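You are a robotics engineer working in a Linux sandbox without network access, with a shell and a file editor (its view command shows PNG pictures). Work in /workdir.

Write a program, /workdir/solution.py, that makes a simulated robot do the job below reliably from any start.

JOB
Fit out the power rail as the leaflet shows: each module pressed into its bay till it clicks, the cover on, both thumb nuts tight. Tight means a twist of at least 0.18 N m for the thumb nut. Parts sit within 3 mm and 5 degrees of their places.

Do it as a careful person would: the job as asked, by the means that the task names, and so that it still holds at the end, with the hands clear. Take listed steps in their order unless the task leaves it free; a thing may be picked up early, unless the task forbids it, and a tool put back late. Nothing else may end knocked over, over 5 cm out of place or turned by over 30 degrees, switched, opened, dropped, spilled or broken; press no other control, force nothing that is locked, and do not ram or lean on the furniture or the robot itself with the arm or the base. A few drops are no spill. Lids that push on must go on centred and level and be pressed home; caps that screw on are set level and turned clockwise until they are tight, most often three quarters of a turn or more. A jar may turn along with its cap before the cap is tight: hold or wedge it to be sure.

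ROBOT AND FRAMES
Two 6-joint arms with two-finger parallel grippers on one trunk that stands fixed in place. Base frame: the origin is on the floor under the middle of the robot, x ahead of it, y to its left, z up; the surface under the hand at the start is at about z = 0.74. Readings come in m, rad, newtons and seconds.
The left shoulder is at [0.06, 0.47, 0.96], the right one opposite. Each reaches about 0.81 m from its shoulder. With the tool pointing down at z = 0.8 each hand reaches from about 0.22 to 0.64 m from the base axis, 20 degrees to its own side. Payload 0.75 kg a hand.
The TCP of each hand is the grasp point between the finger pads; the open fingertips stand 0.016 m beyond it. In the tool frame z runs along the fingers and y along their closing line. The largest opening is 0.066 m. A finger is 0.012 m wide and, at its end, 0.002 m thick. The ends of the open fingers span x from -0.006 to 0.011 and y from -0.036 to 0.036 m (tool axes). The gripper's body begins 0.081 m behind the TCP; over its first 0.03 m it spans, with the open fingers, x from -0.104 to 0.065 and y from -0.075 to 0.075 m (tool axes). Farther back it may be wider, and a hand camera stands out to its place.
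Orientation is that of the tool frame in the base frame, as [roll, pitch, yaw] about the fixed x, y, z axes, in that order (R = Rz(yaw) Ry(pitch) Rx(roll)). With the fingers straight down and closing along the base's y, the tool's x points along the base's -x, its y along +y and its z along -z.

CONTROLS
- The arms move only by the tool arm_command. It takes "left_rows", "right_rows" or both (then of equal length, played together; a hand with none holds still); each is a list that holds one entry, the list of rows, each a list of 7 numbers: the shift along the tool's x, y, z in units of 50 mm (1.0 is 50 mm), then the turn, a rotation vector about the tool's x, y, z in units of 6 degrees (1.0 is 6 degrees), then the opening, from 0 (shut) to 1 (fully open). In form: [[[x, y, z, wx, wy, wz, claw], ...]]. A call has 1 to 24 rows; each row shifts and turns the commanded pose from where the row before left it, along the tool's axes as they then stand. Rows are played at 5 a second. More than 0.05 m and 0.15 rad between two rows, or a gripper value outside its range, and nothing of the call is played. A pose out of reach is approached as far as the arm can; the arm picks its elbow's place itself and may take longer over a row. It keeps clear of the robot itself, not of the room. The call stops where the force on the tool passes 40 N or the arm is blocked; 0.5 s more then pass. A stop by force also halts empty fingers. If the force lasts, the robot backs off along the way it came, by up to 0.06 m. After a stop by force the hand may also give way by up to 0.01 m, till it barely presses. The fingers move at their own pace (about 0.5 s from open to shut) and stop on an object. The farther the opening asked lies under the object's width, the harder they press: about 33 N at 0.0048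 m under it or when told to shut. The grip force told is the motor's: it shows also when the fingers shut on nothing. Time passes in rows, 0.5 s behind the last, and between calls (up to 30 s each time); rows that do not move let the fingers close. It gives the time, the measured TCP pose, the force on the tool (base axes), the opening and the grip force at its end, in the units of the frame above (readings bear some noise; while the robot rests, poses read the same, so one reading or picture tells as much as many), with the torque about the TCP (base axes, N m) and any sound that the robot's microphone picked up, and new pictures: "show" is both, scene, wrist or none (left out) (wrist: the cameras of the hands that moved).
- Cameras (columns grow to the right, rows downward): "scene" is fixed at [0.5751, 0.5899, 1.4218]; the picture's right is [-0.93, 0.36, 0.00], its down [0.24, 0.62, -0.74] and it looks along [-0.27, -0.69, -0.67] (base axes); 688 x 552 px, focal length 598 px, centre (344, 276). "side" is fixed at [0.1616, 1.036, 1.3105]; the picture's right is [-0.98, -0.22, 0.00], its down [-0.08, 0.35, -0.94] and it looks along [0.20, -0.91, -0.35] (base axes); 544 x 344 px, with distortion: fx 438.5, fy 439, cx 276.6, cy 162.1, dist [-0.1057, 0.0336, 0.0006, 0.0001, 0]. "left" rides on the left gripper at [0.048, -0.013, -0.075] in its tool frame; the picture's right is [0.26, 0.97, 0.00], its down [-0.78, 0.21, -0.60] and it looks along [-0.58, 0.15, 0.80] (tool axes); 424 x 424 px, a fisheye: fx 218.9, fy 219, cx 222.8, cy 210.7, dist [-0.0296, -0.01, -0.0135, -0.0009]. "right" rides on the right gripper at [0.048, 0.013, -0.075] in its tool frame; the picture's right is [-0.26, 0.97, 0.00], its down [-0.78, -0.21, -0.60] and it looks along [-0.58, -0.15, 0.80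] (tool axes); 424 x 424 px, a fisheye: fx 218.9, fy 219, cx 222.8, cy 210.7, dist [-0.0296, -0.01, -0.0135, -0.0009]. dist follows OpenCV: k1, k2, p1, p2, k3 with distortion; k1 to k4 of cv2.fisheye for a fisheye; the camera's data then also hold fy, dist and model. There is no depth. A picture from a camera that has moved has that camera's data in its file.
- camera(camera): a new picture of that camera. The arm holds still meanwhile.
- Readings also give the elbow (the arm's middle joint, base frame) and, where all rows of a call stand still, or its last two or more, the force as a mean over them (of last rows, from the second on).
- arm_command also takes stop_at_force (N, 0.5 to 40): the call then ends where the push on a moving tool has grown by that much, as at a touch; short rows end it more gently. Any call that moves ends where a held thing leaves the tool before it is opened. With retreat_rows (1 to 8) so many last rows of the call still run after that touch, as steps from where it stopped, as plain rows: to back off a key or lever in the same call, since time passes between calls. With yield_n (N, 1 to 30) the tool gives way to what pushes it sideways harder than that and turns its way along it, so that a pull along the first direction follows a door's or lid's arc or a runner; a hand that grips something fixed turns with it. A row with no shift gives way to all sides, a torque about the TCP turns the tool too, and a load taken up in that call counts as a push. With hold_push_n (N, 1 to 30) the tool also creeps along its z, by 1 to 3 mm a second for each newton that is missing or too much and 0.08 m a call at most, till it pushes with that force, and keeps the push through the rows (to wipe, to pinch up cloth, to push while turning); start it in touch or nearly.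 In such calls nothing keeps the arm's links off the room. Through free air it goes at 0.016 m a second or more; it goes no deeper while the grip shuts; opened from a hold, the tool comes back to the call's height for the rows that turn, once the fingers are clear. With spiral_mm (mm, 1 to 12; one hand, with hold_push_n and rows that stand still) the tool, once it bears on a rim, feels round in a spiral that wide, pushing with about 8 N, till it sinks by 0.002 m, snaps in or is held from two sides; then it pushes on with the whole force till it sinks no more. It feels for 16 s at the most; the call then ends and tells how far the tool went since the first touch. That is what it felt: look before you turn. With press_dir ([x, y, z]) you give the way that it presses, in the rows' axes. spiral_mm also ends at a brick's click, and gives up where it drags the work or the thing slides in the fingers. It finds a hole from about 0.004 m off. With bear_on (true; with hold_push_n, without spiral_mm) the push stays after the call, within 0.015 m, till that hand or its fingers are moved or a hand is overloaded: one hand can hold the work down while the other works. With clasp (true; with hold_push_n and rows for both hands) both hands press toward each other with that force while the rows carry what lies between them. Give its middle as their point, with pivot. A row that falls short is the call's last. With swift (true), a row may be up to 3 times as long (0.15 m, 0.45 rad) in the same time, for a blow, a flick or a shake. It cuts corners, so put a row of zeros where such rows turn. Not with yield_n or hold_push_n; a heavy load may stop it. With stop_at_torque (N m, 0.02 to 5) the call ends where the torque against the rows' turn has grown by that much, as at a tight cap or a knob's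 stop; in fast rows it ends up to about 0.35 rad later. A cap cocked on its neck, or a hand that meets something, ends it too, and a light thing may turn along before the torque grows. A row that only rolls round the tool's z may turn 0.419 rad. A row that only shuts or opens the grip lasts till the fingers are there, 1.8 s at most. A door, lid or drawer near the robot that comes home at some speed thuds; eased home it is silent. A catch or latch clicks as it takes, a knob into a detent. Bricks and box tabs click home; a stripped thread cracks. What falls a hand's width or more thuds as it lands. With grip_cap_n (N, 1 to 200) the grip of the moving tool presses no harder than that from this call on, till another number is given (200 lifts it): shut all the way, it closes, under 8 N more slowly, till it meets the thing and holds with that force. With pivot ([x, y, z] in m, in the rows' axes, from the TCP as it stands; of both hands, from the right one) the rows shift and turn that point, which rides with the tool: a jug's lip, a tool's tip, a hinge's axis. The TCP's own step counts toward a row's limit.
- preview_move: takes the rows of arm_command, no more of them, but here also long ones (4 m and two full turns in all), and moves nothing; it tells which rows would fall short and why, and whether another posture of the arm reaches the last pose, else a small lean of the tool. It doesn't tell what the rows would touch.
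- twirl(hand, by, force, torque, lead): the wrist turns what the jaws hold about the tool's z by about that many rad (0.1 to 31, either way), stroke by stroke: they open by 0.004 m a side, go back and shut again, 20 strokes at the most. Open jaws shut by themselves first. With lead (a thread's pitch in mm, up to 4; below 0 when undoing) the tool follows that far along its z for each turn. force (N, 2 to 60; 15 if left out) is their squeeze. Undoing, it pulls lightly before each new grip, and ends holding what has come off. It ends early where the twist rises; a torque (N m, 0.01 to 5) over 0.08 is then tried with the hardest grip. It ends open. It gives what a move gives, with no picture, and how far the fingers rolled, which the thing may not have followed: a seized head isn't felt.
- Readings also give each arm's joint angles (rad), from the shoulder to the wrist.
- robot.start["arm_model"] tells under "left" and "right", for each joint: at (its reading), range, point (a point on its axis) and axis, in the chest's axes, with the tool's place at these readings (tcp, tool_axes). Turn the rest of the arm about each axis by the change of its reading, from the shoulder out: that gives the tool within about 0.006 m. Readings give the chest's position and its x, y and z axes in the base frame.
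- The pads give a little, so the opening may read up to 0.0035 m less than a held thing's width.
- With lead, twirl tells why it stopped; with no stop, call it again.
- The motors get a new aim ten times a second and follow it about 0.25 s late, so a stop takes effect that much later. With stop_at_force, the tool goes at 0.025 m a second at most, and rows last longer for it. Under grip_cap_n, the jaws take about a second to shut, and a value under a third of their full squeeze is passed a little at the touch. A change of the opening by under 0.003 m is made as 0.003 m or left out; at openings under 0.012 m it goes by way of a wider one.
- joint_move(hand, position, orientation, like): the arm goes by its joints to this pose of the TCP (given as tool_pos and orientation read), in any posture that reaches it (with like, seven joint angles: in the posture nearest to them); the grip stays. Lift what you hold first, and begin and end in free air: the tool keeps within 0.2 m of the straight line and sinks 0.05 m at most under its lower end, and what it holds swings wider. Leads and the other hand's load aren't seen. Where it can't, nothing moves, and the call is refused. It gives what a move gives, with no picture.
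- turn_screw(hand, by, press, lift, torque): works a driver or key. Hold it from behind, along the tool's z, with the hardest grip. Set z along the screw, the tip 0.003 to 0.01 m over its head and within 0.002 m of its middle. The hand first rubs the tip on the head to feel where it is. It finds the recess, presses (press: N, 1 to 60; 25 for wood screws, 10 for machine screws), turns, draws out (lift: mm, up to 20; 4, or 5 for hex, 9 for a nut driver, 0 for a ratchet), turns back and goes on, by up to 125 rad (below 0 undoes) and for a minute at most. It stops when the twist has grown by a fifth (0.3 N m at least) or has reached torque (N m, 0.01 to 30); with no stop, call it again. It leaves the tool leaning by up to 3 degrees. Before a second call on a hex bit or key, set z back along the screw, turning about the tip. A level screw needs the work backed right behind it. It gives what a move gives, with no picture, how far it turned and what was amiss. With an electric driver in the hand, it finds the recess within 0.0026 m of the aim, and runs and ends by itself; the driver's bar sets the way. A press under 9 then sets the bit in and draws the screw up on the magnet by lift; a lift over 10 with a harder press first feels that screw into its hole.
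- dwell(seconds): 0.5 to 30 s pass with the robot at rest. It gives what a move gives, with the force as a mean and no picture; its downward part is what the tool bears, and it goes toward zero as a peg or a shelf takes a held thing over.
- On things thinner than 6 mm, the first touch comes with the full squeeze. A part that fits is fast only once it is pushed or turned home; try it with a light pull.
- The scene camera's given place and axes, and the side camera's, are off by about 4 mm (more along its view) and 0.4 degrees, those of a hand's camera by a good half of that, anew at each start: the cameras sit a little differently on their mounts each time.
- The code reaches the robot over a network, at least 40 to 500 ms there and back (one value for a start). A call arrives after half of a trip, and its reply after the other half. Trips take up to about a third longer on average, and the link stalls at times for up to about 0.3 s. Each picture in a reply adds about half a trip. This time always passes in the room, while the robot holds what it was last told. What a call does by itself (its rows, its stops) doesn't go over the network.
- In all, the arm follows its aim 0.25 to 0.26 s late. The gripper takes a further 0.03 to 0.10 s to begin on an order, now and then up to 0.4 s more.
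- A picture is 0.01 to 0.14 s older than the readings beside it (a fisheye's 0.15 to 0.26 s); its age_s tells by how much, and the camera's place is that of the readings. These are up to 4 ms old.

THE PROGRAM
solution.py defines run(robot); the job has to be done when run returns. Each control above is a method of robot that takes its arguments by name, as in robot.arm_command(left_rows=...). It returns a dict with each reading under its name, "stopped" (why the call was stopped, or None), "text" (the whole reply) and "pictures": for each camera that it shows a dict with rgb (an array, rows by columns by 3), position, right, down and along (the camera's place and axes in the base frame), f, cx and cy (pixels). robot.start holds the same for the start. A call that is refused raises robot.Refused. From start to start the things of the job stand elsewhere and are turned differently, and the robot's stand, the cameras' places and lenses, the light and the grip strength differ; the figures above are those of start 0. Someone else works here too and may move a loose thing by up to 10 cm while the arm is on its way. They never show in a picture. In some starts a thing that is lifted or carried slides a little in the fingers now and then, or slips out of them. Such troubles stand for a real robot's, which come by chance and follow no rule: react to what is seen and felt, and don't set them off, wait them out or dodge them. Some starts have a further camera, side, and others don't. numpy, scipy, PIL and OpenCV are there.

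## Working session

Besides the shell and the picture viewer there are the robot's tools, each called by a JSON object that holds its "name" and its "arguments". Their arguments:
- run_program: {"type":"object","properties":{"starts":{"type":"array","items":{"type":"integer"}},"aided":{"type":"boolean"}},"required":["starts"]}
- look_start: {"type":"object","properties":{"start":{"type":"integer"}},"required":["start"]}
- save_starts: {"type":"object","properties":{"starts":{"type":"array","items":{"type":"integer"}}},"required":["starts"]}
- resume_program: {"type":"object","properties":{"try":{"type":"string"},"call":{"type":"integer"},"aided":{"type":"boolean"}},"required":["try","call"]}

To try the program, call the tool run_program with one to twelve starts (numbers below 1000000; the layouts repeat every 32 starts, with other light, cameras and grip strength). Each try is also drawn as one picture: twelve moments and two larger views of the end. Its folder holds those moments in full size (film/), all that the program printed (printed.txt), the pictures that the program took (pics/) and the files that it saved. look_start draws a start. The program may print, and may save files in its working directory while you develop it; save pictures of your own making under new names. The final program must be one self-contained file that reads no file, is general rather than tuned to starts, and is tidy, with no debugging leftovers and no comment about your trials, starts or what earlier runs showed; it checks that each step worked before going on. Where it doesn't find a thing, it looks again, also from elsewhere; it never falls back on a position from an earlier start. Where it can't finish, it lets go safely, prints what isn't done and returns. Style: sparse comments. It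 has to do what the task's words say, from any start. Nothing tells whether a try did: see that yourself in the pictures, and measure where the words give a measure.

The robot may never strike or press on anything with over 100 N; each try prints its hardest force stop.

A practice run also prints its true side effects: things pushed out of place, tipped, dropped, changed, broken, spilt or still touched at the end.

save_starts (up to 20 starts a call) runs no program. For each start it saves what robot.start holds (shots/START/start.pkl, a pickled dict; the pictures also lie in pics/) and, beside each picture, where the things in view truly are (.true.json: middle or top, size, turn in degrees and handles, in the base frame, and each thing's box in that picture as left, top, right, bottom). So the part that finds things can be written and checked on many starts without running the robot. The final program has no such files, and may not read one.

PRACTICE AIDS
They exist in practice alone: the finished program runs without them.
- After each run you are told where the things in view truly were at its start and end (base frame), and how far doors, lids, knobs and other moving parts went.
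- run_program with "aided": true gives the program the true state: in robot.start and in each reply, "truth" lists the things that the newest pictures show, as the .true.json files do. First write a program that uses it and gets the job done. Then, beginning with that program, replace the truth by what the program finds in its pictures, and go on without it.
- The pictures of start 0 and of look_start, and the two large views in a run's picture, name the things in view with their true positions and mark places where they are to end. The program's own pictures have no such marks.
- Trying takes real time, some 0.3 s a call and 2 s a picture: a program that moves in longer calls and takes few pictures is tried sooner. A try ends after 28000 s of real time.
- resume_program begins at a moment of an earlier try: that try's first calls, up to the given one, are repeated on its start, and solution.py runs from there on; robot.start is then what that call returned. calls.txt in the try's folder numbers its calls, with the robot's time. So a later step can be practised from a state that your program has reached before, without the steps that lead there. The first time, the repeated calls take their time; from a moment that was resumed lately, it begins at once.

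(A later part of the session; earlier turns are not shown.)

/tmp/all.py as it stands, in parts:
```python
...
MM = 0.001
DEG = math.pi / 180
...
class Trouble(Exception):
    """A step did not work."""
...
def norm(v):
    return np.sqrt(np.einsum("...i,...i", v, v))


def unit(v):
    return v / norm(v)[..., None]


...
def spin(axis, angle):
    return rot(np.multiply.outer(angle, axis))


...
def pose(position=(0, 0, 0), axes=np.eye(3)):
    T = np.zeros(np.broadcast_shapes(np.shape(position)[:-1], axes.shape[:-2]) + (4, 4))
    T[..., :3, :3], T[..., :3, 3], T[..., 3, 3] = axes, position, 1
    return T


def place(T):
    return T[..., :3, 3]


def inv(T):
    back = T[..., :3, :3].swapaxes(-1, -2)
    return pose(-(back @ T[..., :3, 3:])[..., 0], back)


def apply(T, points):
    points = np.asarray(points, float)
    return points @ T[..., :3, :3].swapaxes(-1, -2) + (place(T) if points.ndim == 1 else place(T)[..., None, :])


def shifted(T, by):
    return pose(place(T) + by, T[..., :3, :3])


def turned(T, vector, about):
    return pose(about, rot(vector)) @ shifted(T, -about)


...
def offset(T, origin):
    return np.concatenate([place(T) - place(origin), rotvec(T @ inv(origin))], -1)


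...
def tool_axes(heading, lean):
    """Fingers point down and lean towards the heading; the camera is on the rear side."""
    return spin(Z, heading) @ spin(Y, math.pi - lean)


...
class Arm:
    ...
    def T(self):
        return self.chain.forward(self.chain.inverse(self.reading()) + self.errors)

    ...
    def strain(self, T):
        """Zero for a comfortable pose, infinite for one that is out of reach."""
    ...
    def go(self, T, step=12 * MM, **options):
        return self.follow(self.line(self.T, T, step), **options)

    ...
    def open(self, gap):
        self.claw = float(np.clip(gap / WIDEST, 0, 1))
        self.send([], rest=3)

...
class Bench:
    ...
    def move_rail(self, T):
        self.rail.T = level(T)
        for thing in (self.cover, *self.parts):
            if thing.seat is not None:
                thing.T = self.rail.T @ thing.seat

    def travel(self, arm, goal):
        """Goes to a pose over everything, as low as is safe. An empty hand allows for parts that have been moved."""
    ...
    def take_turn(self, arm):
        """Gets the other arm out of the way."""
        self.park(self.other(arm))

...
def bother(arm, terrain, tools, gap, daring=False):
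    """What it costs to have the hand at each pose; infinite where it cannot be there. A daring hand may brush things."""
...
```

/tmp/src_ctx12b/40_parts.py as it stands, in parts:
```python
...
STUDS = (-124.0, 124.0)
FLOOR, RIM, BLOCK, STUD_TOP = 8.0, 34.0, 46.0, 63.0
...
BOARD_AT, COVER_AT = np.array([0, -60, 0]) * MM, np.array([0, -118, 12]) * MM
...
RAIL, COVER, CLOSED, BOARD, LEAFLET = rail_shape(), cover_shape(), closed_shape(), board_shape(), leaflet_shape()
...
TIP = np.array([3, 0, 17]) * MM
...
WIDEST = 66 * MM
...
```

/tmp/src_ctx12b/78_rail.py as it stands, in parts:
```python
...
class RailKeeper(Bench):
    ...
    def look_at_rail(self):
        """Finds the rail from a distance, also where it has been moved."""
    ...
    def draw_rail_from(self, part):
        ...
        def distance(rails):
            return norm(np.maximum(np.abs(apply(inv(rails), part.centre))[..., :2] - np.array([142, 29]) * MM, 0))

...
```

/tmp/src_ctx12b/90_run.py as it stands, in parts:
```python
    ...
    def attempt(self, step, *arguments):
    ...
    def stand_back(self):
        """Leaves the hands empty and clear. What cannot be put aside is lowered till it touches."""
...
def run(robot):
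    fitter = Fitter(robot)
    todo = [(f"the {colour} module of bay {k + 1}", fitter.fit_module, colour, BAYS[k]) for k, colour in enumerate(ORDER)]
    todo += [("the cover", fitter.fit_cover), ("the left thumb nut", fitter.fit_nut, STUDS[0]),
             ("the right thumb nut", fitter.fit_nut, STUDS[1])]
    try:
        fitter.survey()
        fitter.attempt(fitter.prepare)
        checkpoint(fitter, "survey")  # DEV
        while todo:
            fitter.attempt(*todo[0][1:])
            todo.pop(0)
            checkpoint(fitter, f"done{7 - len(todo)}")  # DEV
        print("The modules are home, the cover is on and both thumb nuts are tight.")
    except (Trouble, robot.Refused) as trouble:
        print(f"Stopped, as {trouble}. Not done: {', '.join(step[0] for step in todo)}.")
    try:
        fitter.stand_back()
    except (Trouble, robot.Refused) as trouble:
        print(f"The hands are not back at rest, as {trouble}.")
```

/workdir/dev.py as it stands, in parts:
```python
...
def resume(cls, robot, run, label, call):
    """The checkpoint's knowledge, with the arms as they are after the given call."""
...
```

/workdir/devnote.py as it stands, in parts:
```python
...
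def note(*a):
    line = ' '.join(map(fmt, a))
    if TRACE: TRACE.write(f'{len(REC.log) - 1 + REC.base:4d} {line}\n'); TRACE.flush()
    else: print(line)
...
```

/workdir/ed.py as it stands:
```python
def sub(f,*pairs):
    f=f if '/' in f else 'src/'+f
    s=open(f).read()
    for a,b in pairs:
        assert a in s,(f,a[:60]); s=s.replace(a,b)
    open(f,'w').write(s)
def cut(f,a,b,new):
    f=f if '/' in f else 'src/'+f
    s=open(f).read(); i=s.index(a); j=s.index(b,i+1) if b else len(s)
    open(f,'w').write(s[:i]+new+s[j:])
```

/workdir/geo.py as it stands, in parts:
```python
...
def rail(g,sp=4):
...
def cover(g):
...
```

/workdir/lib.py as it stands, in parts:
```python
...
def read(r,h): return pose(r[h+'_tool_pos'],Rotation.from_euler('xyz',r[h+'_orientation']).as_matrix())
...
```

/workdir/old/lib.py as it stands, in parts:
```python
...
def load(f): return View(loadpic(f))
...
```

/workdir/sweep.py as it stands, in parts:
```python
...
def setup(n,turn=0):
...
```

```bash
cd /workdir && sed -n 1,177p src/40_parts.py; cat dev.py | sed -n 1,120p; cat build.sh
```

```text
# ---------------------------------------------------------------- the kit
# Each part has its origin in the middle of its underside, x along the rail to the right and y to the back.

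ORDER = ("red", "white", "white", "blue")
BAYS = (-76.5, -25.5, 25.5, 76.5)
STUDS = (-124.0, 124.0)
FLOOR, RIM, BLOCK, STUD_TOP = 8.0, 34.0, 46.0, 63.0
LATCH = 9.5
TIGHT = 0.18
SHOULDER, MODULE_TOP, COVER_TOP, NUT_TOP = 37.4, 46.0, 8.0, 16.0
BOARD_AT, COVER_AT = np.array([0, -60, 0]) * MM, np.array([0, -118, 12]) * MM
BOARD_TOP = 0.75
LEAFLET_SLOPE = np.array([0, math.cos(60 * DEG), math.sin(60 * DEG)])


def rail_shape():
    shape = Shape(4)
    shape.rectangle((0, 0, RIM), 142, 29, trim=7)
    shape.rectangle((0, -29, 17), 100, 6.6, DARK, v=Z)
    for k in SIDES:
        shape.box((-142, k * 22.9, 0), (142, k * 29, RIM))
        shape.box((k * 99.4, -29, 0), (k * 142, 29, RIM))
        shape.box((k * 108.5, -21.8, RIM), (k * 139.5, 21.8, BLOCK))
        shape.rectangle((k * 124, 0, BLOCK), 15.5, 21.8, trim=3)
        shape.barrel((k * 124, 0, BLOCK), 3, STUD_TOP - BLOCK)
    for x in BAYS:
        shape.box((x + 22.9, -29, 0), (x + 28.1, 29, RIM))
        shape.line((x - 22, -22.9, RIM), (x + 22, -22.9, RIM), Y, DARK)
        shape.line((x - 4, 25.9, RIM), (x + 4, 25.9, RIM), -Y, DARK, 0)
        for k in SIDES:
            shape.line((x + k * 22.9, -22, RIM), (x + k * 22.9, 22, RIM), -k * X, DARK)
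            shape.line((x + k * 4, 22.9, RIM), (x + k * 22.9, 22.9, RIM), -Y, DARK)
            shape.line((x + k * 3.7, 23, RIM), (x + k * 3.7, 26, RIM), -k * X, DARK)
            for y in (-11, 0, 11):
                shape.line((x - 10, y + k * 1.7, 8.4), (x + 10, y + k * 1.7, 8.4), -k * Y, WARM)
    return shape


def cover_shape():
    shape = Shape(5)
    shape.rectangle((0, 0, 0), 142, 29, DARK, 7)
    shape.rectangle((0, 0, COVER_TOP), 142, 29, trim=7)
    for k in SIDES:
        shape.box((-142, k * 20.15, 0), (142, k * 29, COVER_TOP))
        shape.box((k * 96.65, -29, 0), (k * 142, 29, COVER_TOP))
        shape.circle((k * 124, 0, COVER_TOP), 3.5)
    for x in BAYS:
        shape.box((x + 20.15, -29, 0), (x + 30.85, 29, COVER_TOP))
        shape.rectangle((x, 0, 0), 20.15, 20.15, LIGHT, 2)
        shape.rectangle((x, 0, COVER_TOP), 20.15, 20.15, trim=2)
    return shape


def closed_shape():
    """The rail with its modules and its cover."""
    shape, top = Shape(4), BLOCK + COVER_TOP
    shape.box((-142, -29, 0), (142, 29, RIM))
    shape.box((-139.5, -22, RIM), (139.5, 22, BLOCK))
    shape.box((-142, -29, BLOCK + 0.5), (142, 29, top))
    shape.rectangle((0, -29, 17), 100, 6.6, DARK, v=Z)
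    shape.rectangle((0, 0, BLOCK + 0.5), 142, 29, trim=7)
    shape.rectangle((0, 0, top), 142, 29, trim=7)
    for x, colour in zip(BAYS, ORDER):
        shape.rectangle((x, 0, top + 0.8), 19.65, 19.65, X if colour == "red" else Z, 2)
    for x in STUDS:
        shape.barrel((x, 0, top), 3, STUD_TOP - top - 0.5)
    return shape


def board_shape():
    shape = Shape(9)
    shape.rectangle((0, 0, 0), 305.5, 100.7, -WARM, 4)
    return shape


def leaflet_shape():
    """The origin is the middle of its lower edge."""
    shape = Shape(14)
    shape.rectangle(150 * LEAFLET_SLOPE, 210, 150, Z, 8, LEAFLET_SLOPE)
    for length in range(20, 300, 40):
        shape.box((-208, length * LEAFLET_SLOPE[1] + 2, -8), (208, 190, length * LEAFLET_SLOPE[2]))
    return shape


def module_shape(colour):
    """A module without its rib."""
    shape = Shape(3.5)
    shape.box((-22.5, -22.5, 0), (22.5, 22.5, SHOULDER))
    shape.box((-19.4, -19.4, SHOULDER), (19.4, 19.4, MODULE_TOP - 0.9))
    for half, low, high in ((22.5, 0.8, SHOULDER), (19.4, SHOULDER, MODULE_TOP)):
        shape.rectangle((0, 0, high), half, half, trim=2)
        for i, k in itertools.product(SIDES, SIDES):
            shape.line((i * half, k * half, low), (i * half, k * half, high), X)
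    shape.rectangle((0, 0, 0.8), 22.5, 22.5, trim=2)
    if colour == "red":
        shape.rectangle((0, 0, MODULE_TOP + 0.45), 9.5, 13.5, -X)
    for k in SIDES:
        if colour == "white":
            shape.circle((k * 9.5, 0, MODULE_TOP - 0.9), 2.4, DARK, 10)
        if colour == "blue":
            shape.rectangle((0, k * 8, MODULE_TOP + 0.4), 6.7, 3, -Z, 0)
    return shape


def rib_shape():
    shape = Shape(1.2)
    shape.box((-3.1, 22.5, 0), (3.1, 25, 22))
    shape.box((-22.5, -22.5, 0), (22.5, 22.5, SHOULDER))
    shape.rectangle((0, 25, 11), 3.1, 11, trim=0.3, v=Z)
    shape.rectangle((0, 22.5, 11), 3.1, 11, trim=0.3, v=Z)
    return shape


def boss_shape():
    shape = Shape(2)
    shape.barrel((0, 0, 0), 8, 4)
    for z in (0, 4):
        shape.circle((0, 0, z), 8, count=24)
    return shape


def nut_shape():
    shape = Shape(2)
    for radius, low, high in ((8, 0, 4), (13, 4, NUT_TOP)):
        shape.barrel((0, 0, low), radius, high - low)
        shape.circle((0, 0, low), radius, count=3 * radius)
    shape.circle((0, 0, NUT_TOP), 13, count=39)
    for z in (0, NUT_TOP):
        shape.circle((0, 0, z), 3.15, DARK, 14)
    return shape


RAIL, COVER, CLOSED, BOARD, LEAFLET = rail_shape(), cover_shape(), closed_shape(), board_shape(), leaflet_shape()
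RIB, BOSS, NUT = rib_shape(), boss_shape(), nut_shape()
MODULES = {colour: module_shape(colour) for colour in ORDER}
KIT = RAIL.joined((COVER, COVER_AT), (BOARD, BOARD_AT))


# ---------------------------------------------------------------- the hand

def taper(near, far, steps, across=3):
    """Points on a solid between two cross-sections, each (x from, x to, y from, y to, z) in mm."""
    points = []
    for x0, x1, y0, y1, z in np.linspace(near, far, steps):
        points += itertools.product(np.linspace(x0, x1, across), (y0, y1), [z])
    return np.array(points) * MM


PAD = np.array([3, 0, 9]) * MM
NIP = np.array([3, 0, 13]) * MM
TIP = np.array([3, 0, 17]) * MM
HEEL = np.array([8.25, 0, 17]) * MM
WIDEST = 66 * MM
BLADE = taper((-2, 8.5, 0, 2, 17), (-21, 19, 5, 24.5, -37), 8)
KNUCKLE = taper((-21, 23, 5, 26, -36), (-26, 30, 6, 26, -66), 3)
BODY = [taper((-30, 30, -76, 76, -68), (-30, 30, -76, 76, -102), 2),
        taper((-30, 30, -35, 35, -68), (-30, 30, -35, 35, -102), 2),
        taper((38, 65, -30, 30, -62), (38, 65, -30, 30, -95), 2),
        taper((38, 65, -10, 10, -62), (38, 65, -10, 10, -95), 2),
        taper((-112, -30, -23, 23, -82), (-112, -30, -23, 23, -135), 2, 5),
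        taper((-35, 35, -35, 35, -130), (-35, 35, -35, 35, -235), 4)]


def both_fingers(points, gap):
    return [(points + Y * gap / 2) * [1, k, 1] for k in SIDES]


def finger_shape(gap):
    shape = Shape(2)
    for k in SIDES:
        y = gap / 2 / MM
        shape.line((-1.9, k * (y + 0.2), 15.6), (-23.6, k * (y + 6.1), -44.4), X, DARK)
        shape.line((8, k * (y + 2.1), 17.6), (15.7, k * (y + 17), -19.4), -X, DARK)
        shape.line((0, k * (y + 0.2), 17.2), (7, k * (y + 0.2), 17.2), -Z, DARK, 0.4)
    return shape


# ---- development harness
import pickle, time, traceback, os, sys
np.set_printoptions(precision=2, suppress=True, linewidth=200)
U = np.array([1e3] * 3 + [1 / DEG] * 3)
exec(open('/workdir/devnote.py').read())
class Recorder:
    def __init__(s, robot):
        s.robot, s.start, s.Refused, s.log, s.t = robot, robot.start, robot.Refused, [], time.time()
        s.log.append(('start', {}, s.slim(robot.start))); s.inside = s.base = 0
    def slim(s, r):
        r = dict(r)
        r['pictures'] = {k: {**p, 'rgb': cv2.imencode('.png', np.asarray(p['rgb']))[1]} for k, p in r.get('pictures', {}).items() if k in ('left', 'right')}
        return r
    def __getattr__(s, name):
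        if name.startswith('__'): raise AttributeError(name)
        def call(**kw):
            t = time.time(); r = getattr(s.robot, name)(**kw); s.inside += time.time() - t
            s.log.append((name, kw, s.slim(r)))
            if name == 'camera' and r.get('truth'):
                note('  TRUE', *[f"{t['name'][-6:]} {t.get('centre')} {t.get('yaw'), t.get('tilt')}" for t in r['truth'] if t['name'] in ('thumb nut', 'power rail')])
            if r.get('stopped'): note('  STOP', r['stopped'][:200])
            for l in r.get('text', '').split('\n'):
                if not l.startswith(('left_', 'right_', 'left joints', 'right joints', 'clock', 'chest')) and 'stops so far' not in l and l.strip() and name != 'camera' and l not in str(r.get('stopped')): note('  TEXT', l[:200])
            return r
        return call
def checkpoint(b, label):
    d = dict(closed=b.rail.shape is CLOSED, fitted=4 - sum(isinstance(p, Module) for p in b.parts), call=len(REC.log) - 1 + REC.base, start={k: v for k, v in REC.start.items() if k != 'pictures'}, pics=REC.log[0][2]['pictures'], board=b.board,
             things=[{k: v for k, v in vars(t).items() if k != 'shape'} for t in (b.rail, b.cover, b.leaflet, *b.parts)],
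             arms=[{**{k: v for k, v in vars(a).items() if k not in ('robot', 'chain', 'load', 'reply')}, 'reply': {k: v for k, v in a.reply.items() if k != 'pictures'},
                    'load': a.load and [b.cover, *b.parts].index(a.load) + 1} for a in b.arms])
    pickle.dump(d, open(f'ck_{label}.pkl', 'wb')); note('CHECKPOINT', label)
def restore(cls, robot, file):
    d = pickle.load(open('/workdir/runs/' + file, 'rb'))
    robot.start = {**d['start'], 'pictures': {k: {**p, 'rgb': cv2.imdecode(p['rgb'], 1)} for k, p in d['pics'].items()}}; robot.base = d['call']
    robot.log[0] = ('start', {}, robot.slim(robot.start))
    b = cls(robot); b.board = d['board']
    things = [Thing('', CLOSED if d.get('closed') else RAIL, None), Cover(), Thing('', LEAFLET, None)] + [Nut() if 'nut' in t['name'] else Module(t['name'].split()[0]) for t in d['things'][3:]]
    for t, v in zip(things, d['things']): vars(t).update(v)
    if not d.get('closed'): things[0].shape = with_modules(d.get('fitted', 0))
    b.rail, b.cover, b.leaflet, *b.parts = things
    for a, v in zip(b.arms, d['arms']): vars(a).update(v); a.load = v['load'] and [b.cover, *b.parts][v['load'] - 1]
    return b
_run = run
def run(robot):
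    global REC, TRACE
    REC = Recorder(robot); TRACE = open('trace.txt', 'w')
    try: _run(REC)
    except Exception: print(traceback.format_exc()[-900:]); note(traceback.format_exc())
    print('calls', len(REC.log) - 1, 'pictures', sum(e[0] == 'camera' for e in REC.log), 'real', round(time.time() - REC.t), 'in calls', round(REC.inside), 'cpu', round(time.process_time()), 'clock', [e[2]['clock'] for e in REC.log if 'clock' in e[2]][-1])
    pickle.dump(REC.log, open('log.pkl', 'wb')); pickle.dump(KEPT, open('kept.pkl', 'wb'))
def resume(cls, robot, run, label, call):
    """The checkpoint's knowledge, with the arms as they are after the given call."""
    b = restore(cls, robot, f'{run}/ck_{label}.pkl'); robot.base = call
    log = pickle.load(open(f'/workdir/runs/{run}/log.pkl', 'rb'))[:call + 1]
    for a in b.arms:
        a.reply = log[0][2]; a.command = a.reading()
        for n, kw, r in log[1:]:
            if n == 'camera': continue
            a.reply = {k: v for k, v in r.items() if k != 'pictures'}
            for row in kw.get(a.side + '_rows', [[]])[0]:
                a.command = a.command @ pose(np.array(row[:3]) * .05, rot(np.array(row[3:6]) * 6 * DEG)); a.claw = row[6]
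            if r['stopped'] and a.side + '_rows' in kw: a.command = a.reading()
    return b
#!/bin/bash
# build.sh [experiment]  : dev build;  build.sh final : final build
cd /workdir
if [ "$1" = final ]; then cat src/*.py | python3 strip.py > solution.py; else cat src/*.py $1 dev.py > solution.py; fi
python3 -m py_compile solution.py && wc -l solution.py
```

```bash
cd /workdir && cat >> src/78_rail.py <<'EOF'

    def push_rail(self, side, by):
        """Pushes the rail along (side 0) or across (side 1) with the fingertips, low on the middle of a face."""
        inward = self.rail.T[:3, side] * np.sign(by)
        start = apply(self.rail.T, Z * 18 * MM) - inward * (RAIL_HALF[side] + 10 * MM)
        headings, leans = (v.ravel() * DEG for v in np.meshgrid(np.arange(-70, 71, 10), np.arange(25, 61, 5)))
        axes = tool_axes(math.atan2(inward[1], inward[0]) + headings, leans)
        tools, push, terrain = pose(start - axes @ TIP, axes), inward * abs(by), self.terrain()
        costs = np.array([bother(arm, terrain, tools, 0.0) + np.minimum(arm.strain(shifted(tools, push)), 5) + headings ** 2
                          for arm in self.arms])
        if not np.isfinite(costs.min()):
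            raise Trouble("no hand can push the rail")
        hand, best = np.unravel_index(costs.argmin(), costs.shape)
        arm, tool = self.arms[hand], tools[best]
        note("push rail", arm.side, costs.min(), headings[best] / DEG, leans[best] / DEG, push * 1e3)  # DEV
        self.take_turn(arm)
        arm.open(0)
        self.travel(arm, tool)
        arm.go(shifted(tool, push), 4 * MM, free=False)
        note("   pushed", offset(arm.T, tool) * U, arm.force)  # DEV
        self.move_rail(shifted(self.rail.T, inward * max((place(arm.T) - place(tool)) @ inward - 5 * MM, 0)))
        arm.go(shifted(tool, Z * 10 * MM))
        self.travel(arm, shifted(tool, Z * 70 * MM))
        arm.open(WIDEST)

    def put_rail_back(self):
        """Returns the rail where the work has left it far from its place."""
        for _ in range(4):
            self.look_at_rail()
            way = apply(inv(self.rail.T) @ self.board, -BOARD_AT)[:2]
            note("rail home", way * 1e3)  # DEV
            if norm(way) < 32 * MM:
                return
            side = np.abs(way).argmax()
            self.push_rail(side, way[side])
        raise Trouble("the rail does not go back to its place")
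EOF
python3 - <<'EOF'
from ed import *
sub('40_parts.py', ('FLOOR, RIM, BLOCK, STUD_TOP = 8.0, 34.0, 46.0, 63.0\n', 'RAIL_HALF = np.array([142, 29]) * MM\nFLOOR, RIM, BLOCK, STUD_TOP = 8.0, 34.0, 46.0, 63.0\n'))
sub('78_rail.py', ('[..., :2] - np.array([142, 29]) * MM, 0))', '[..., :2] - RAIL_HALF, 0))'))
sub('90_run.py', ('''             ("the right thumb nut", fitter.fit_nut, STUDS[1])]''', '''             ("the right thumb nut", fitter.fit_nut, STUDS[1]), ("putting the rail back", fitter.put_rail_back)]'''),
 ('f"done{7 - len(todo)}"', 'f"done{8 - len(todo)}"'))
EOF
cat > exp/t1.py <<'EOF'


def run(robot):
    for name, call in (('036_start132', 851), ('039_start159', 748)):
        log = pickle.load(open(f'/workdir/runs/{name}/log.pkl', 'rb'))
        if len(log) > call and abs(robot.start['clock'] - log[call][2]['clock']) < 3 and np.allclose(robot.start['left_tool_pos'], log[call][2]['left_tool_pos'], atol=.01): break
    print(name)
    f = resume(Fitter, robot, name, 'done7', call)
    f.attempt(f.put_rail_back)
    f.stand_back()
EOF
grep -n "CHECKPOINT done7" runs/036_start132/trace.txt runs/039_start159/trace.txt; ./build.sh exp/t1.py
cat > t.py <<'EOF'
from sweep import *
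import lib
# offline: is there a push for displaced rails in every layout?
for n in range(32):
    out=[]
    for d in ((0,-48,0),(25,-42,8),(-25,-42,-8),(55,0,0),(-55,0,0)):
        b=setup(n); b.parts=[]; b.rail.shape=CLOSED; b.cover.T=None
        b.move_rail(b.rail.T@pose(np.array([d[0],d[1],0])*MM,spin(Z,d[2]*DEG)))
        way = apply(inv(b.rail.T) @ b.board, -BOARD_AT)[:2]; side=np.abs(way).argmax()
        class Stop(Exception): pass
        def nt(*a): out.append(f'{a[1][0]}{a[2]:.1f}/{a[3]:.0f}/{a[4]:.0f}'); raise Stop
        b.push_rail.__func__.__globals__['note']=nt
        try: b.push_rail(side,way[side])
        except Stop: pass
        except Trouble: out.append('FAIL')
    if n in (0,1,4,5,7,21,22,24,31) or 'FAIL' in out: print(n,*out)
EOF
python3 t.py
```

```text
runs/036_start132/trace.txt:727: 851 CHECKPOINT done7
runs/039_start159/trace.txt:653: 748 CHECKPOINT done7
2494 solution.py
0 r0.2/0/55 r0.2/-10/60 r0.2/10/60 r0.2/0/55 l0.3/0/55
1 r0.2/0/55 r0.2/-10/60 r0.2/10/60 r0.2/0/55 l0.2/0/55
4 l0.3/-10/60 r1.1/0/50 l0.4/10/60 r0.5/0/55 l0.4/0/55
5 r0.2/0/55 r0.2/-10/60 r0.3/10/60 r0.4/0/55 l1.2/20/50
7 r0.2/0/55 r0.2/-10/60 r0.2/10/60 r0.2/0/55 l0.5/0/55
21 l0.3/-10/60 r1.1/0/50 l0.4/10/60 r0.5/0/55 l0.4/0/55
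22 r0.2/0/55 r0.2/-10/60 r0.2/10/60 r0.4/0/55 l1.4/20/55
24 r0.3/0/55 r0.3/-10/60 r0.4/10/60 r1.2/-20/40 l1.7/30/55
31 r0.2/0/55 r0.2/-10/60 r0.2/10/60 r0.2/0/55 l0.2/0/55
```

```bash
cd /workdir && python3 - <<'EOF'
from ed import *
sub('78_rail.py', ('(RAIL_HALF[side] + 10 * MM)', '(RAIL_HALF[side] + 16 * MM)'),
('''        tools, push, terrain = pose(start - axes @ TIP, axes), inward * abs(by), self.terrain()
        costs = np.array([bother(arm, terrain, tools, 0.0) + np.minimum(arm.strain(shifted(tools, push)), 5) + headings ** 2
                          for arm in self.arms])
''','''        tools, push, terrain = pose(start - axes @ TIP, axes), inward * (abs(by) + 6 * MM), self.terrain()
        costs = np.array([bother(arm, terrain, tools, 0.0) + np.minimum(arm.strain(shifted(tools, push)), 5)
                          + headings ** 2 + 2 * leans ** 2 for arm in self.arms])
'''), ('@ inward - 5 * MM, 0)))', '@ inward - 11 * MM, 0)))'))
EOF
python3 t.py; ./build.sh exp/t1.py
```

```text
0 r0.6/0/25 r0.6/0/25 r0.6/0/25 r0.6/0/25 l0.7/20/25
1 r0.6/0/25 r0.6/0/25 l0.6/-10/25 r0.6/0/25 l0.6/0/25
4 l1.2/-20/35 r1.3/10/35 l0.9/-10/30 r0.8/-20/25 l0.7/20/25
5 r0.6/10/25 r0.6/0/25 r0.9/20/30 r0.6/0/25 l1.3/30/35
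7 r0.6/0/25 r0.6/-10/25 r0.6/0/25 r0.6/0/25 l1.1/20/35
21 l1.2/-20/35 r1.3/10/35 l0.9/-10/30 r0.8/-20/25 l0.7/20/25
22 r0.6/0/25 r0.6/-10/25 r0.6/0/25 r0.6/0/25 l1.9/30/40
24 r1.1/20/30 r0.9/10/30 r1.5/20/40 r1.0/-30/25 l2.5/30/50
31 r0.6/0/25 r0.6/0/25 l0.6/-10/25 r0.6/0/25 l0.6/0/25
2494 solution.py
```

```bash
cd /workdir && sed -i 's/np.meshgrid(np.arange(-70, 71, 10), np.arange(25, 61, 5))/np.meshgrid(np.arange(-70, 71, 10), np.arange(35, 61, 5))/' src/78_rail.py && python3 t.py && ./build.sh exp/t1.py
```

```text
0 r0.9/0/35 r1.0/-10/35 r0.9/0/35 r0.9/0/35 l1.0/10/35
1 r0.9/0/35 r1.0/0/35 l0.9/0/35 r0.9/0/35 l0.9/0/35
4 l1.2/-20/35 r1.3/10/35 l1.0/0/35 r1.0/-10/35 l1.0/10/35
5 r0.9/0/35 r1.0/-10/35 r1.0/10/35 r1.0/0/35 l1.3/30/35
7 r1.0/-10/35 r1.1/-20/35 r0.9/0/35 r0.9/0/35 l1.1/20/35
21 l1.2/-20/35 r1.3/10/35 l1.0/0/35 r1.0/-10/35 l1.0/10/35
22 r1.0/0/35 r1.1/-10/35 r0.9/0/35 r0.9/0/35 l1.9/30/40
24 r1.1/10/35 r1.0/0/35 r1.5/20/40 r1.2/-20/35 l2.5/30/50
31 r0.9/0/35 r1.0/0/35 l0.9/0/35 r0.9/0/35 l0.9/0/35
2494 solution.py
```

{"name": "resume_program", "arguments": {"try": "039_start159", "call": 748}}

```text
start 159: the program ran to its end; ended at 1311 s after 14 calls; force stops 0; side effects: none; picture: runs/040_start159/film.png
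truly, at the start (base frame, m): rail cover middle [0.385, -0.035, 0.766], turned -90.0 degrees; red switch module middle [0.396, -0.306, 0.773], turned 0.0 degrees; white mains module middle [0.534, 0.216, 0.773], turned -101.0 degrees; white mains module middle [0.479, -0.307, 0.773], turned -98.0 degrees; blue charging module middle [0.35, 0.157, 0.773], turned -77.0 degrees; thumb nut middle [0.563, 0.068, 0.748], turned -113.0 degrees; thumb nut middle [0.328, -0.247, 0.75], turned 99.0 degrees; power rail board middle [0.443, -0.035, 0.751], turned -90.0 degrees; power rail middle [0.503, -0.035, 0.781], turned -90.0 degrees; gauge cap middle [0.433, -0.442, 0.766], turned 90.0 degrees; filler cap middle [0.358, -0.442, 0.748], turned 90.0 degrees; power rail leaflet middle [0.706, -0.055, 0.873], turned -90.0 degrees; green cutting middle [0.41, -0.522, 0.794], turned 90.0 degrees; purple cutting middle [0.344, -0.522, 0.794], turned 170.0 degrees; purple cutting middle [0.476, -0.522, 0.794], turned -110.0 degrees; cutting block middle [0.443, -0.522, 0.75], turned -90.0 degrees
truly, at the end (base frame, m): rail cover middle [0.482, -0.056, 0.8], turned -98.0 degrees; red switch module middle [0.494, 0.019, 0.781], turned -98.0 degrees; white mains module middle [0.487, -0.032, 0.781], turned -98.0 degrees; white mains module middle [0.48, -0.082, 0.781], turned -98.0 degrees; blue charging module middle [0.473, -0.133, 0.781], turned -98.0 degrees; thumb nut middle [0.499, 0.066, 0.812], turned 96.0 degrees; thumb nut middle [0.465, -0.18, 0.812], turned 175.0 degrees; purple cutting middle [0.344, -0.522, 0.794], turned 170.0 degrees; filler cap middle [0.358, -0.442, 0.748], turned 90.0 degrees; green cutting middle [0.41, -0.522, 0.794], turned 90.0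 degrees; gauge cap middle [0.433, -0.442, 0.766], turned 90.0 degrees; purple cutting middle [0.476, -0.522, 0.794], turned -110.0 degrees; cutting block middle [0.443, -0.522, 0.75], turned -90.0 degrees; green cutting middle [0.542, -0.522, 0.794], turned -30.0 degrees; plant dome middle [0.533, -0.642, 0.786], turned 90.0 degrees; propagator deck middle [0.338, -0.762, 0.753], turned -90.0 degrees
039_start159
calls 14 pictures 2 real 23 in calls 21 cpu 3 clock 1311.2
```

```bash
cd /workdir && grep -v surprise runs/040_start159/trace.txt | cut -c1-170
```

```text
 751 rail from afar 0.80 0.78 401.69 [1.96 -0.39 0.78 0.08 -0.62 0.14]
 751 rail home [-20.9 46.2]
 751 push rail right 0.95 0.00 35.00 [52.1 0.93 0.00]
 754    pushed [36.0 8.29 -5.67 -0.09 1.03 1.13] [-12.9 -4.60 2.30]
 759 rail from afar 0.77 0.75 405.99 [-0.13 -0.43 -0.41 0.43 -0.77 -9.16]
 759 rail home [-24.4 17.5]
```

{"name": "resume_program", "arguments": {"try": "036_start132", "call": 851}}

```text
start 132: the program ran to its end; ended at 1676 s after 14 calls; force stops 0; side effects: none; picture: runs/041_start132/film.png
truly, at the start (base frame, m): rail cover middle [0.485, 0.015, 0.766], turned -90.0 degrees; red switch module middle [0.633, -0.203, 0.773], turned -12.0 degrees; white mains module middle [0.502, 0.24, 0.773], turned 7.0 degrees; white mains module middle [0.422, -0.252, 0.769], turned 162.0 degrees; blue charging module middle [0.416, 0.295, 0.769], turned 127.0 degrees; thumb nut middle [0.586, 0.339, 0.748], turned 163.0 degrees; thumb nut middle [0.506, -0.317, 0.753], turned 6.0 degrees; power rail board middle [0.543, 0.015, 0.751], turned -90.0 degrees; power rail middle [0.603, 0.015, 0.781], turned -90.0 degrees; filler cap middle [0.458, -0.392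, 0.748], turned 90.0 degrees
truly, at the end (base frame, m): rail cover middle [0.576, 0.004, 0.8], turned -81.0 degrees; red switch module middle [0.566, 0.079, 0.781], turned -81.0 degrees; white mains module middle [0.574, 0.029, 0.781], turned -81.0 degrees; white mains module middle [0.582, -0.022, 0.781], turned -81.0 degrees; blue charging module middle [0.589, -0.072, 0.781], turned -81.0 degrees; thumb nut middle [0.558, 0.126, 0.812], turned -116.0 degrees; thumb nut middle [0.595, -0.119, 0.812], turned 28.0 degrees; purple cutting middle [0.444, -0.472, 0.794], turned 170.0 degrees; filler cap middle [0.458, -0.392, 0.748], turned 90.0 degrees; green cutting middle [0.51, -0.472, 0.794], turned 90.0 degrees; gauge cap middle [0.533, -0.392, 0.766], turned 90.0 degrees; purple cutting middle [0.576, -0.472, 0.794], turned -110.0 degrees; cutting block middle [0.543, -0.472, 0.75], turned -90.0 degrees; green cutting middle [0.642, -0.472, 0.794], turned -30.0 degrees; propagator deck middle [0.438, -0.712, 0.753], turned -90.0 degrees; plant dome middle [0.633, -0.592, 0.786], turned 90.0 degrees
036_start132
calls 14 pictures 2 real 19 in calls 18 cpu 2 clock 1675.6
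```

```bash
cd /workdir && grep -v surprise runs/041_start132/trace.txt | cut -c1-170; ls runs/041_start132 runs/041_start132/film
```

```text
 854 rail from afar 0.84 0.84 402.62 [1.77 -0.95 0.66 -0.18 -0.12 -0.15]
 854 rail home [-13.2 49.0]
 854 push rail left 1.32 -20.00 35.00 [55.0 -1.34 0.00]
 857    pushed [37.7 -12.6 -9.47 0.43 1.43 -1.31] [-18.7 9.60 3.30]
 862 rail from afar 0.82 0.77 405.45 [-2.84 0.46 -0.02 -0.41 -0.17 9.68]
 862 rail home [-8.42 26.7]
runs/041_start132:
calls.txt
film
film.png
kept.pkl
log.pkl
pics
printed.txt
solution.py
trace.txt

runs/041_start132/film:
00_0s.png
01_65s.png
02_103s.png
03_173s.png
04_272s.png
05_418s.png
06_581s.png
07_799s.png
08_987s.png
09_1218s.png
10_1423s.png
11_1676s.png
```

View /workdir/runs/041_start132/film.png

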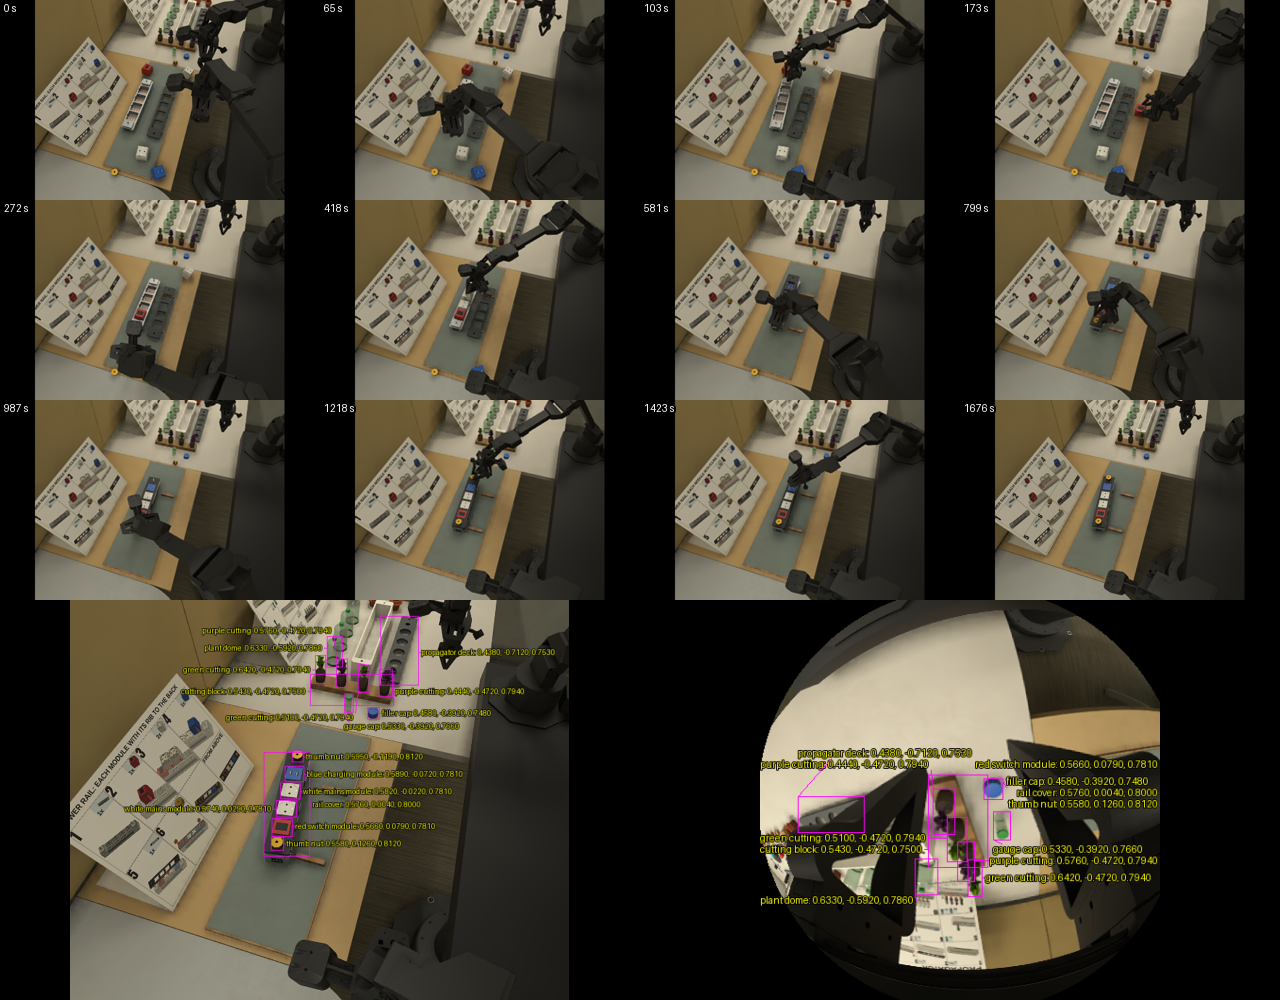

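```bash
cd /workdir && python3 - <<'EOF'
from ed import *
cut('78_rail.py', '    def push_rail(', None, '''    def push_rail(self, point, way):
        """Pushes a point on the rail's side with the fingertips; both are given in the rail's frame."""
        inward = self.rail.T[:3, :3] @ unit(way)
        start, push = apply(self.rail.T, point) - inward * 16 * MM, inward * (norm(way) + 20 * MM)
        headings, leans = (v.ravel() * DEG for v in np.meshgrid(np.arange(-70, 71, 10), np.arange(35, 61, 5)))
        axes = tool_axes(math.atan2(inward[1], inward[0]) + headings, leans)
        tools, terrain = pose(start - axes @ TIP, axes), self.terrain()
        costs = np.array([bother(arm, terrain, tools, 0.0) + np.minimum(arm.strain(shifted(tools, push)), 5)
                          + headings ** 2 + 2 * leans ** 2 for arm in self.arms])
        if not np.isfinite(costs.min()):
            raise Trouble("no hand can push the rail")
        hand, best = np.unravel_index(costs.argmin(), costs.shape)
        arm, tool = self.arms[hand], tools[best]
        note("push rail", arm.side, costs.min(), headings[best] / DEG, leans[best] / DEG, push * 1e3)  # DEV
        self.take_turn(arm)
        arm.open(0)
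        self.travel(arm, tool)
        arm.go(shifted(tool, push), 4 * MM, free=False)
        note("   pushed", offset(arm.T, tool) * U, arm.force)  # DEV
        moved = inward * max((place(arm.T) - place(tool)) @ inward - 11 * MM, 0)
        swing = np.cross(self.rail.T[:3, 0], moved) * np.sign(point[0]) / 0.17
        self.move_rail(shifted(turned(self.rail.T, swing, apply(self.rail.T, point)), moved))
        arm.go(shifted(tool, Z * 10 * MM))
        self.travel(arm, shifted(tool, Z * 70 * MM))
        arm.open(WIDEST)

    def put_rail_back(self):
        """Returns the rail where the work has left an end of it far from its place."""
        ends = np.outer(STUDS, X * MM)
        for _ in range(5):
            self.look_at_rail()
            ways = (apply(inv(self.rail.T) @ self.board, ends - BOARD_AT) - ends) * [1, 1, 0]
            note("rail home", ways * 1e3)  # DEV
            end = norm(ways).argmax()
            along, across, _ = ways[end]
            if norm(ways[end]) < 35 * MM:
                return
            if abs(along) > abs(across):
                self.push_rail(np.array([-142 * np.sign(along), 0, 20]) * MM, along * X)
            else:
                self.push_rail(np.array([0.45 * STUDS[end], -29 * np.sign(across), 20]) * MM, 0.7 * across * Y)
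        raise Trouble("the rail does not go back to its place")
''')
sub('40_parts.py', ('RAIL_HALF = np.array([142, 29]) * MM\n', ''))
sub('78_rail.py', ('[..., :2] - RAIL_HALF, 0))', '[..., :2] - np.array([142, 29]) * MM, 0))'))
EOF
./build.sh exp/t1.py
```

```text
2500 solution.py
```

{"name": "resume_program", "arguments": {"try": "036_start132", "call": 851}}

```text
start 132: the program ran to its end; ended at 1703 s after 24 calls; force stops 0; side effects: none; picture: runs/042_start132/film.png
truly, at the start (base frame, m): rail cover middle [0.485, 0.015, 0.766], turned -90.0 degrees; red switch module middle [0.633, -0.203, 0.773], turned -12.0 degrees; white mains module middle [0.502, 0.24, 0.773], turned 7.0 degrees; white mains module middle [0.422, -0.252, 0.769], turned 162.0 degrees; blue charging module middle [0.416, 0.295, 0.769], turned 127.0 degrees; thumb nut middle [0.586, 0.339, 0.748], turned 163.0 degrees; thumb nut middle [0.506, -0.317, 0.753], turned 6.0 degrees; power rail board middle [0.543, 0.015, 0.751], turned -90.0 degrees; power rail middle [0.603, 0.015, 0.781], turned -90.0 degrees; filler cap middle [0.458, -0.392, 0.748], turned 90.0 degrees
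truly, at the end (base frame, m): rail cover middle [0.595, 0.007, 0.8], turned -90.0 degrees; red switch module middle [0.598, 0.083, 0.781], turned -91.0 degrees; white mains module middle [0.597, 0.032, 0.781], turned -91.0 degrees; white mains module middle [0.597, -0.019, 0.781], turned -91.0 degrees; blue charging module middle [0.596, -0.07, 0.781], turned -91.0 degrees; thumb nut middle [0.597, 0.13, 0.812], turned -125.0 degrees; thumb nut middle [0.594, -0.118, 0.812], turned 19.0 degrees; purple cutting middle [0.444, -0.472, 0.794], turned 170.0 degrees; filler cap middle [0.458, -0.392, 0.748], turned 90.0 degrees; green cutting middle [0.51, -0.472, 0.794], turned 90.0 degrees; gauge cap middle [0.533, -0.392, 0.766], turned 90.0 degrees; purple cutting middle [0.576, -0.472, 0.794], turned -110.0 degrees; cutting block middle [0.543, -0.472, 0.75], turned -90.0 degrees; green cutting middle [0.642, -0.472, 0.794], turned -30.0 degrees; propagator deck middle [0.438, -0.712, 0.753], turned -90.0 degrees; plant dome middle [0.633, -0.592, 0.786], turned 90.0 degrees
036_start132
calls 24 pictures 3 real 43 in calls 42 cpu 1 clock 1703.2
```

{"name": "resume_program", "arguments": {"try": "039_start159", "call": 748}}

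```text
start 159: the program ran to its end; ended at 1325 s after 22 calls; force stops 0; side effects: none; picture: runs/043_start159/film.png
truly, at the start (base frame, m): rail cover middle [0.385, -0.035, 0.766], turned -90.0 degrees; red switch module middle [0.396, -0.306, 0.773], turned 0.0 degrees; white mains module middle [0.534, 0.216, 0.773], turned -101.0 degrees; white mains module middle [0.479, -0.307, 0.773], turned -98.0 degrees; blue charging module middle [0.35, 0.157, 0.773], turned -77.0 degrees; thumb nut middle [0.563, 0.068, 0.748], turned -113.0 degrees; thumb nut middle [0.328, -0.247, 0.75], turned 99.0 degrees; power rail board middle [0.443, -0.035, 0.751], turned -90.0 degrees; power rail middle [0.503, -0.035, 0.781], turned -90.0 degrees; gauge cap middle [0.433, -0.442, 0.766], turned 90.0 degrees; filler cap middle [0.358, -0.442, 0.748], turned 90.0 degrees; power rail leaflet middle [0.706, -0.055, 0.873], turned -90.0 degrees; green cutting middle [0.41, -0.522, 0.794], turned 90.0 degrees; purple cutting middle [0.344, -0.522, 0.794], turned 170.0 degrees; purple cutting middle [0.476, -0.522, 0.794], turned -110.0 degrees; cutting block middle [0.443, -0.522, 0.75], turned -90.0 degrees
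truly, at the end (base frame, m): rail cover middle [0.495, -0.058, 0.8], turned -89.0 degrees; red switch module middle [0.495, 0.018, 0.781], turned -89.0 degrees; white mains module middle [0.496, -0.033, 0.781], turned -89.0 degrees; white mains module middle [0.496, -0.084, 0.781], turned -89.0 degrees; blue charging module middle [0.497, -0.135, 0.781], turned -89.0 degrees; thumb nut middle [0.493, 0.065, 0.812], turned 105.0 degrees; thumb nut middle [0.496, -0.183, 0.812], turned -177.0 degrees; purple cutting middle [0.344, -0.522, 0.794], turned 170.0 degrees; filler cap middle [0.358, -0.442, 0.748], turned 90.0 degrees; green cutting middle [0.41, -0.522, 0.794], turned 90.0 degrees; gauge cap middle [0.433, -0.442, 0.766], turned 90.0 degrees; purple cutting middle [0.476, -0.522, 0.794], turned -110.0 degrees; cutting block middle [0.443, -0.522, 0.75], turned -90.0 degrees; green cutting middle [0.542, -0.522, 0.794], turned -30.0 degrees; plant dome middle [0.533, -0.642, 0.786], turned 90.0 degrees; propagator deck middle [0.338, -0.762, 0.753], turned -90.0 degrees
039_start159
calls 22 pictures 3 real 31 in calls 30 cpu 1 clock 1325.0
```

```bash
cd /workdir && grep -hv surprise runs/042_start132/trace.txt runs/043_start159/trace.txt | cut -c1-170
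```

```text
 854 rail from afar 0.85 0.85 402.62 [1.90 -0.95 0.65 -0.19 -0.21 -0.20]
 854 rail home [-13.2 46.4 -0.00 -13.2 51.4 -0.00]
 854 push rail right 0.98 10.00 35.00 [56.0 -1.41 0.00]
 858    pushed [41.7 4.66 -12.5 -0.52 1.70 0.58] [-15.9 -8.50 2.20]
 864 rail from afar 0.81 0.80 400.15 [1.96 -3.03 0.10 -0.13 -0.15 -0.90]
 864 rail home [-6.10 46.1 -0.00 -8.65 10.6 -0.00]
 864 push rail left 1.05 -10.00 35.00 [51.8 7.23 0.00]
 867    pushed [40.8 1.26 -7.44 0.47 1.48 -0.38] [-16.7 7.40 1.80]
 872 rail from afar 0.81 0.79 399.90 [0.83 3.85 0.21 -0.23 -0.19 1.07]
 872 rail home [-8.92 4.68 -0.00 -8.94 7.70 -0.00]
 751 rail from afar 0.81 0.79 400.39 [1.81 -0.58 0.60 0.16 -0.60 0.12]
 751 rail home [-21.0 49.3 -0.00 -21.1 43.3 -0.00]
 751 push rail right 0.75 0.00 35.00 [54.5 0.96 0.00]
 754    pushed [38.7 9.56 -5.46 -0.06 0.84 0.76] [-13.2 -6.20 1.90]
 759 rail from afar 0.80 0.78 401.39 [0.65 3.48 -0.10 -0.00 -0.56 0.97]
 759 rail home [-24.4 8.61 -0.00 -26.3 38.9 -0.00]
 759 push rail right 0.95 0.00 35.00 [46.9 -6.10 0.00]
 762    pushed [35.8 3.98 -4.51 0.50 0.93 0.72] [-13.3 -6.00 2.10]
 767 rail from afar 0.80 0.79 402.24 [2.39 -3.26 0.07 0.14 -0.61 -0.37]
 767 rail home [-23.8 9.89 -0.00 -23.8 6.90 -0.00]
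```

```bash
cd /workdir && sed -i 's/np.sign(along), 0, 20\]/np.sign(along), 0, 24]/; s/np.sign(across), 20\]/np.sign(across), 24]/' src/78_rail.py && cp -r src /tmp/src_ctx13 && ./build.sh final && cat strip.py && awk 'length>130{print FILENAME": "FNR": "length}' solution.py; grep -n "note(\|keep(\|checkpoint\|DEV\|open(\"\|pickle\|show(" solution.py; cat > lint.py <<'EOF'
import ast,sys,builtins,re
src=open('solution.py').read(); tree=ast.parse(src)
# unused locals
for f in ast.walk(tree):
    if isinstance(f,ast.FunctionDef):
        st={n.id for n in ast.walk(f) if isinstance(n,ast.Name) and isinstance(n.ctx,ast.Store)}|{a.arg for a in f.args.args}
        ld={n.id for n in ast.walk(f) if isinstance(n,ast.Name) and isinstance(n.ctx,ast.Load)}
        un=st-ld-{'_','self'}
        if un: print('unused in',f.name,un)
# unused globals/methods, undefined names
words=re.findall(r'\w+',src)
from collections import Counter; c=Counter(words)
for n in ast.walk(tree):
    if isinstance(n,(ast.FunctionDef,ast.ClassDef)) and c[n.name]<2 and n.name!='run': print('never used',n.name)
    if isinstance(n,ast.Name) and isinstance(n.ctx,ast.Store) and c[n.id]<2: print('never used',n.id)
    if isinstance(n,ast.Attribute) and isinstance(n.ctx,ast.Store) and c[n.attr]<2: print('never used attr',n.attr)
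defined={n.id for n in ast.walk(tree) if isinstance(n,ast.Name) and isinstance(n.ctx,ast.Store)}|{n.name for n in ast.walk(tree) if isinstance(n,(ast.FunctionDef,ast.ClassDef,ast.ExceptHandler))}|{n.arg for n in ast.walk(tree) if isinstance(n,ast.arg)}|{(a.asname or a.name) for n in ast.walk(tree) if isinstance(n,(ast.Import,ast.ImportFrom)) for a in n.names}|set(dir(builtins))
print('undefined',{n.id for n in ast.walk(tree) if isinstance(n,ast.Name)}-defined)
EOF
python3 lint.py
```

```text
2364 solution.py
import sys
sys.stdout.write(''.join(l for l in sys.stdin if not l.rstrip().endswith('# DEV')))
solution.py: 280: 139
solution.py: 1184: 136
solution.py: 1407: 131
solution.py: 1972: 133
unused in weigh_sides {'others', 'picture'}
unused in plausible {'contrast'}
unused in can_lie {'T', 'setting'}
unused in peaks {'others', 'pictures', 'terrain'}
unused in contrast {'T', 'pictures'}
undefined set()
```

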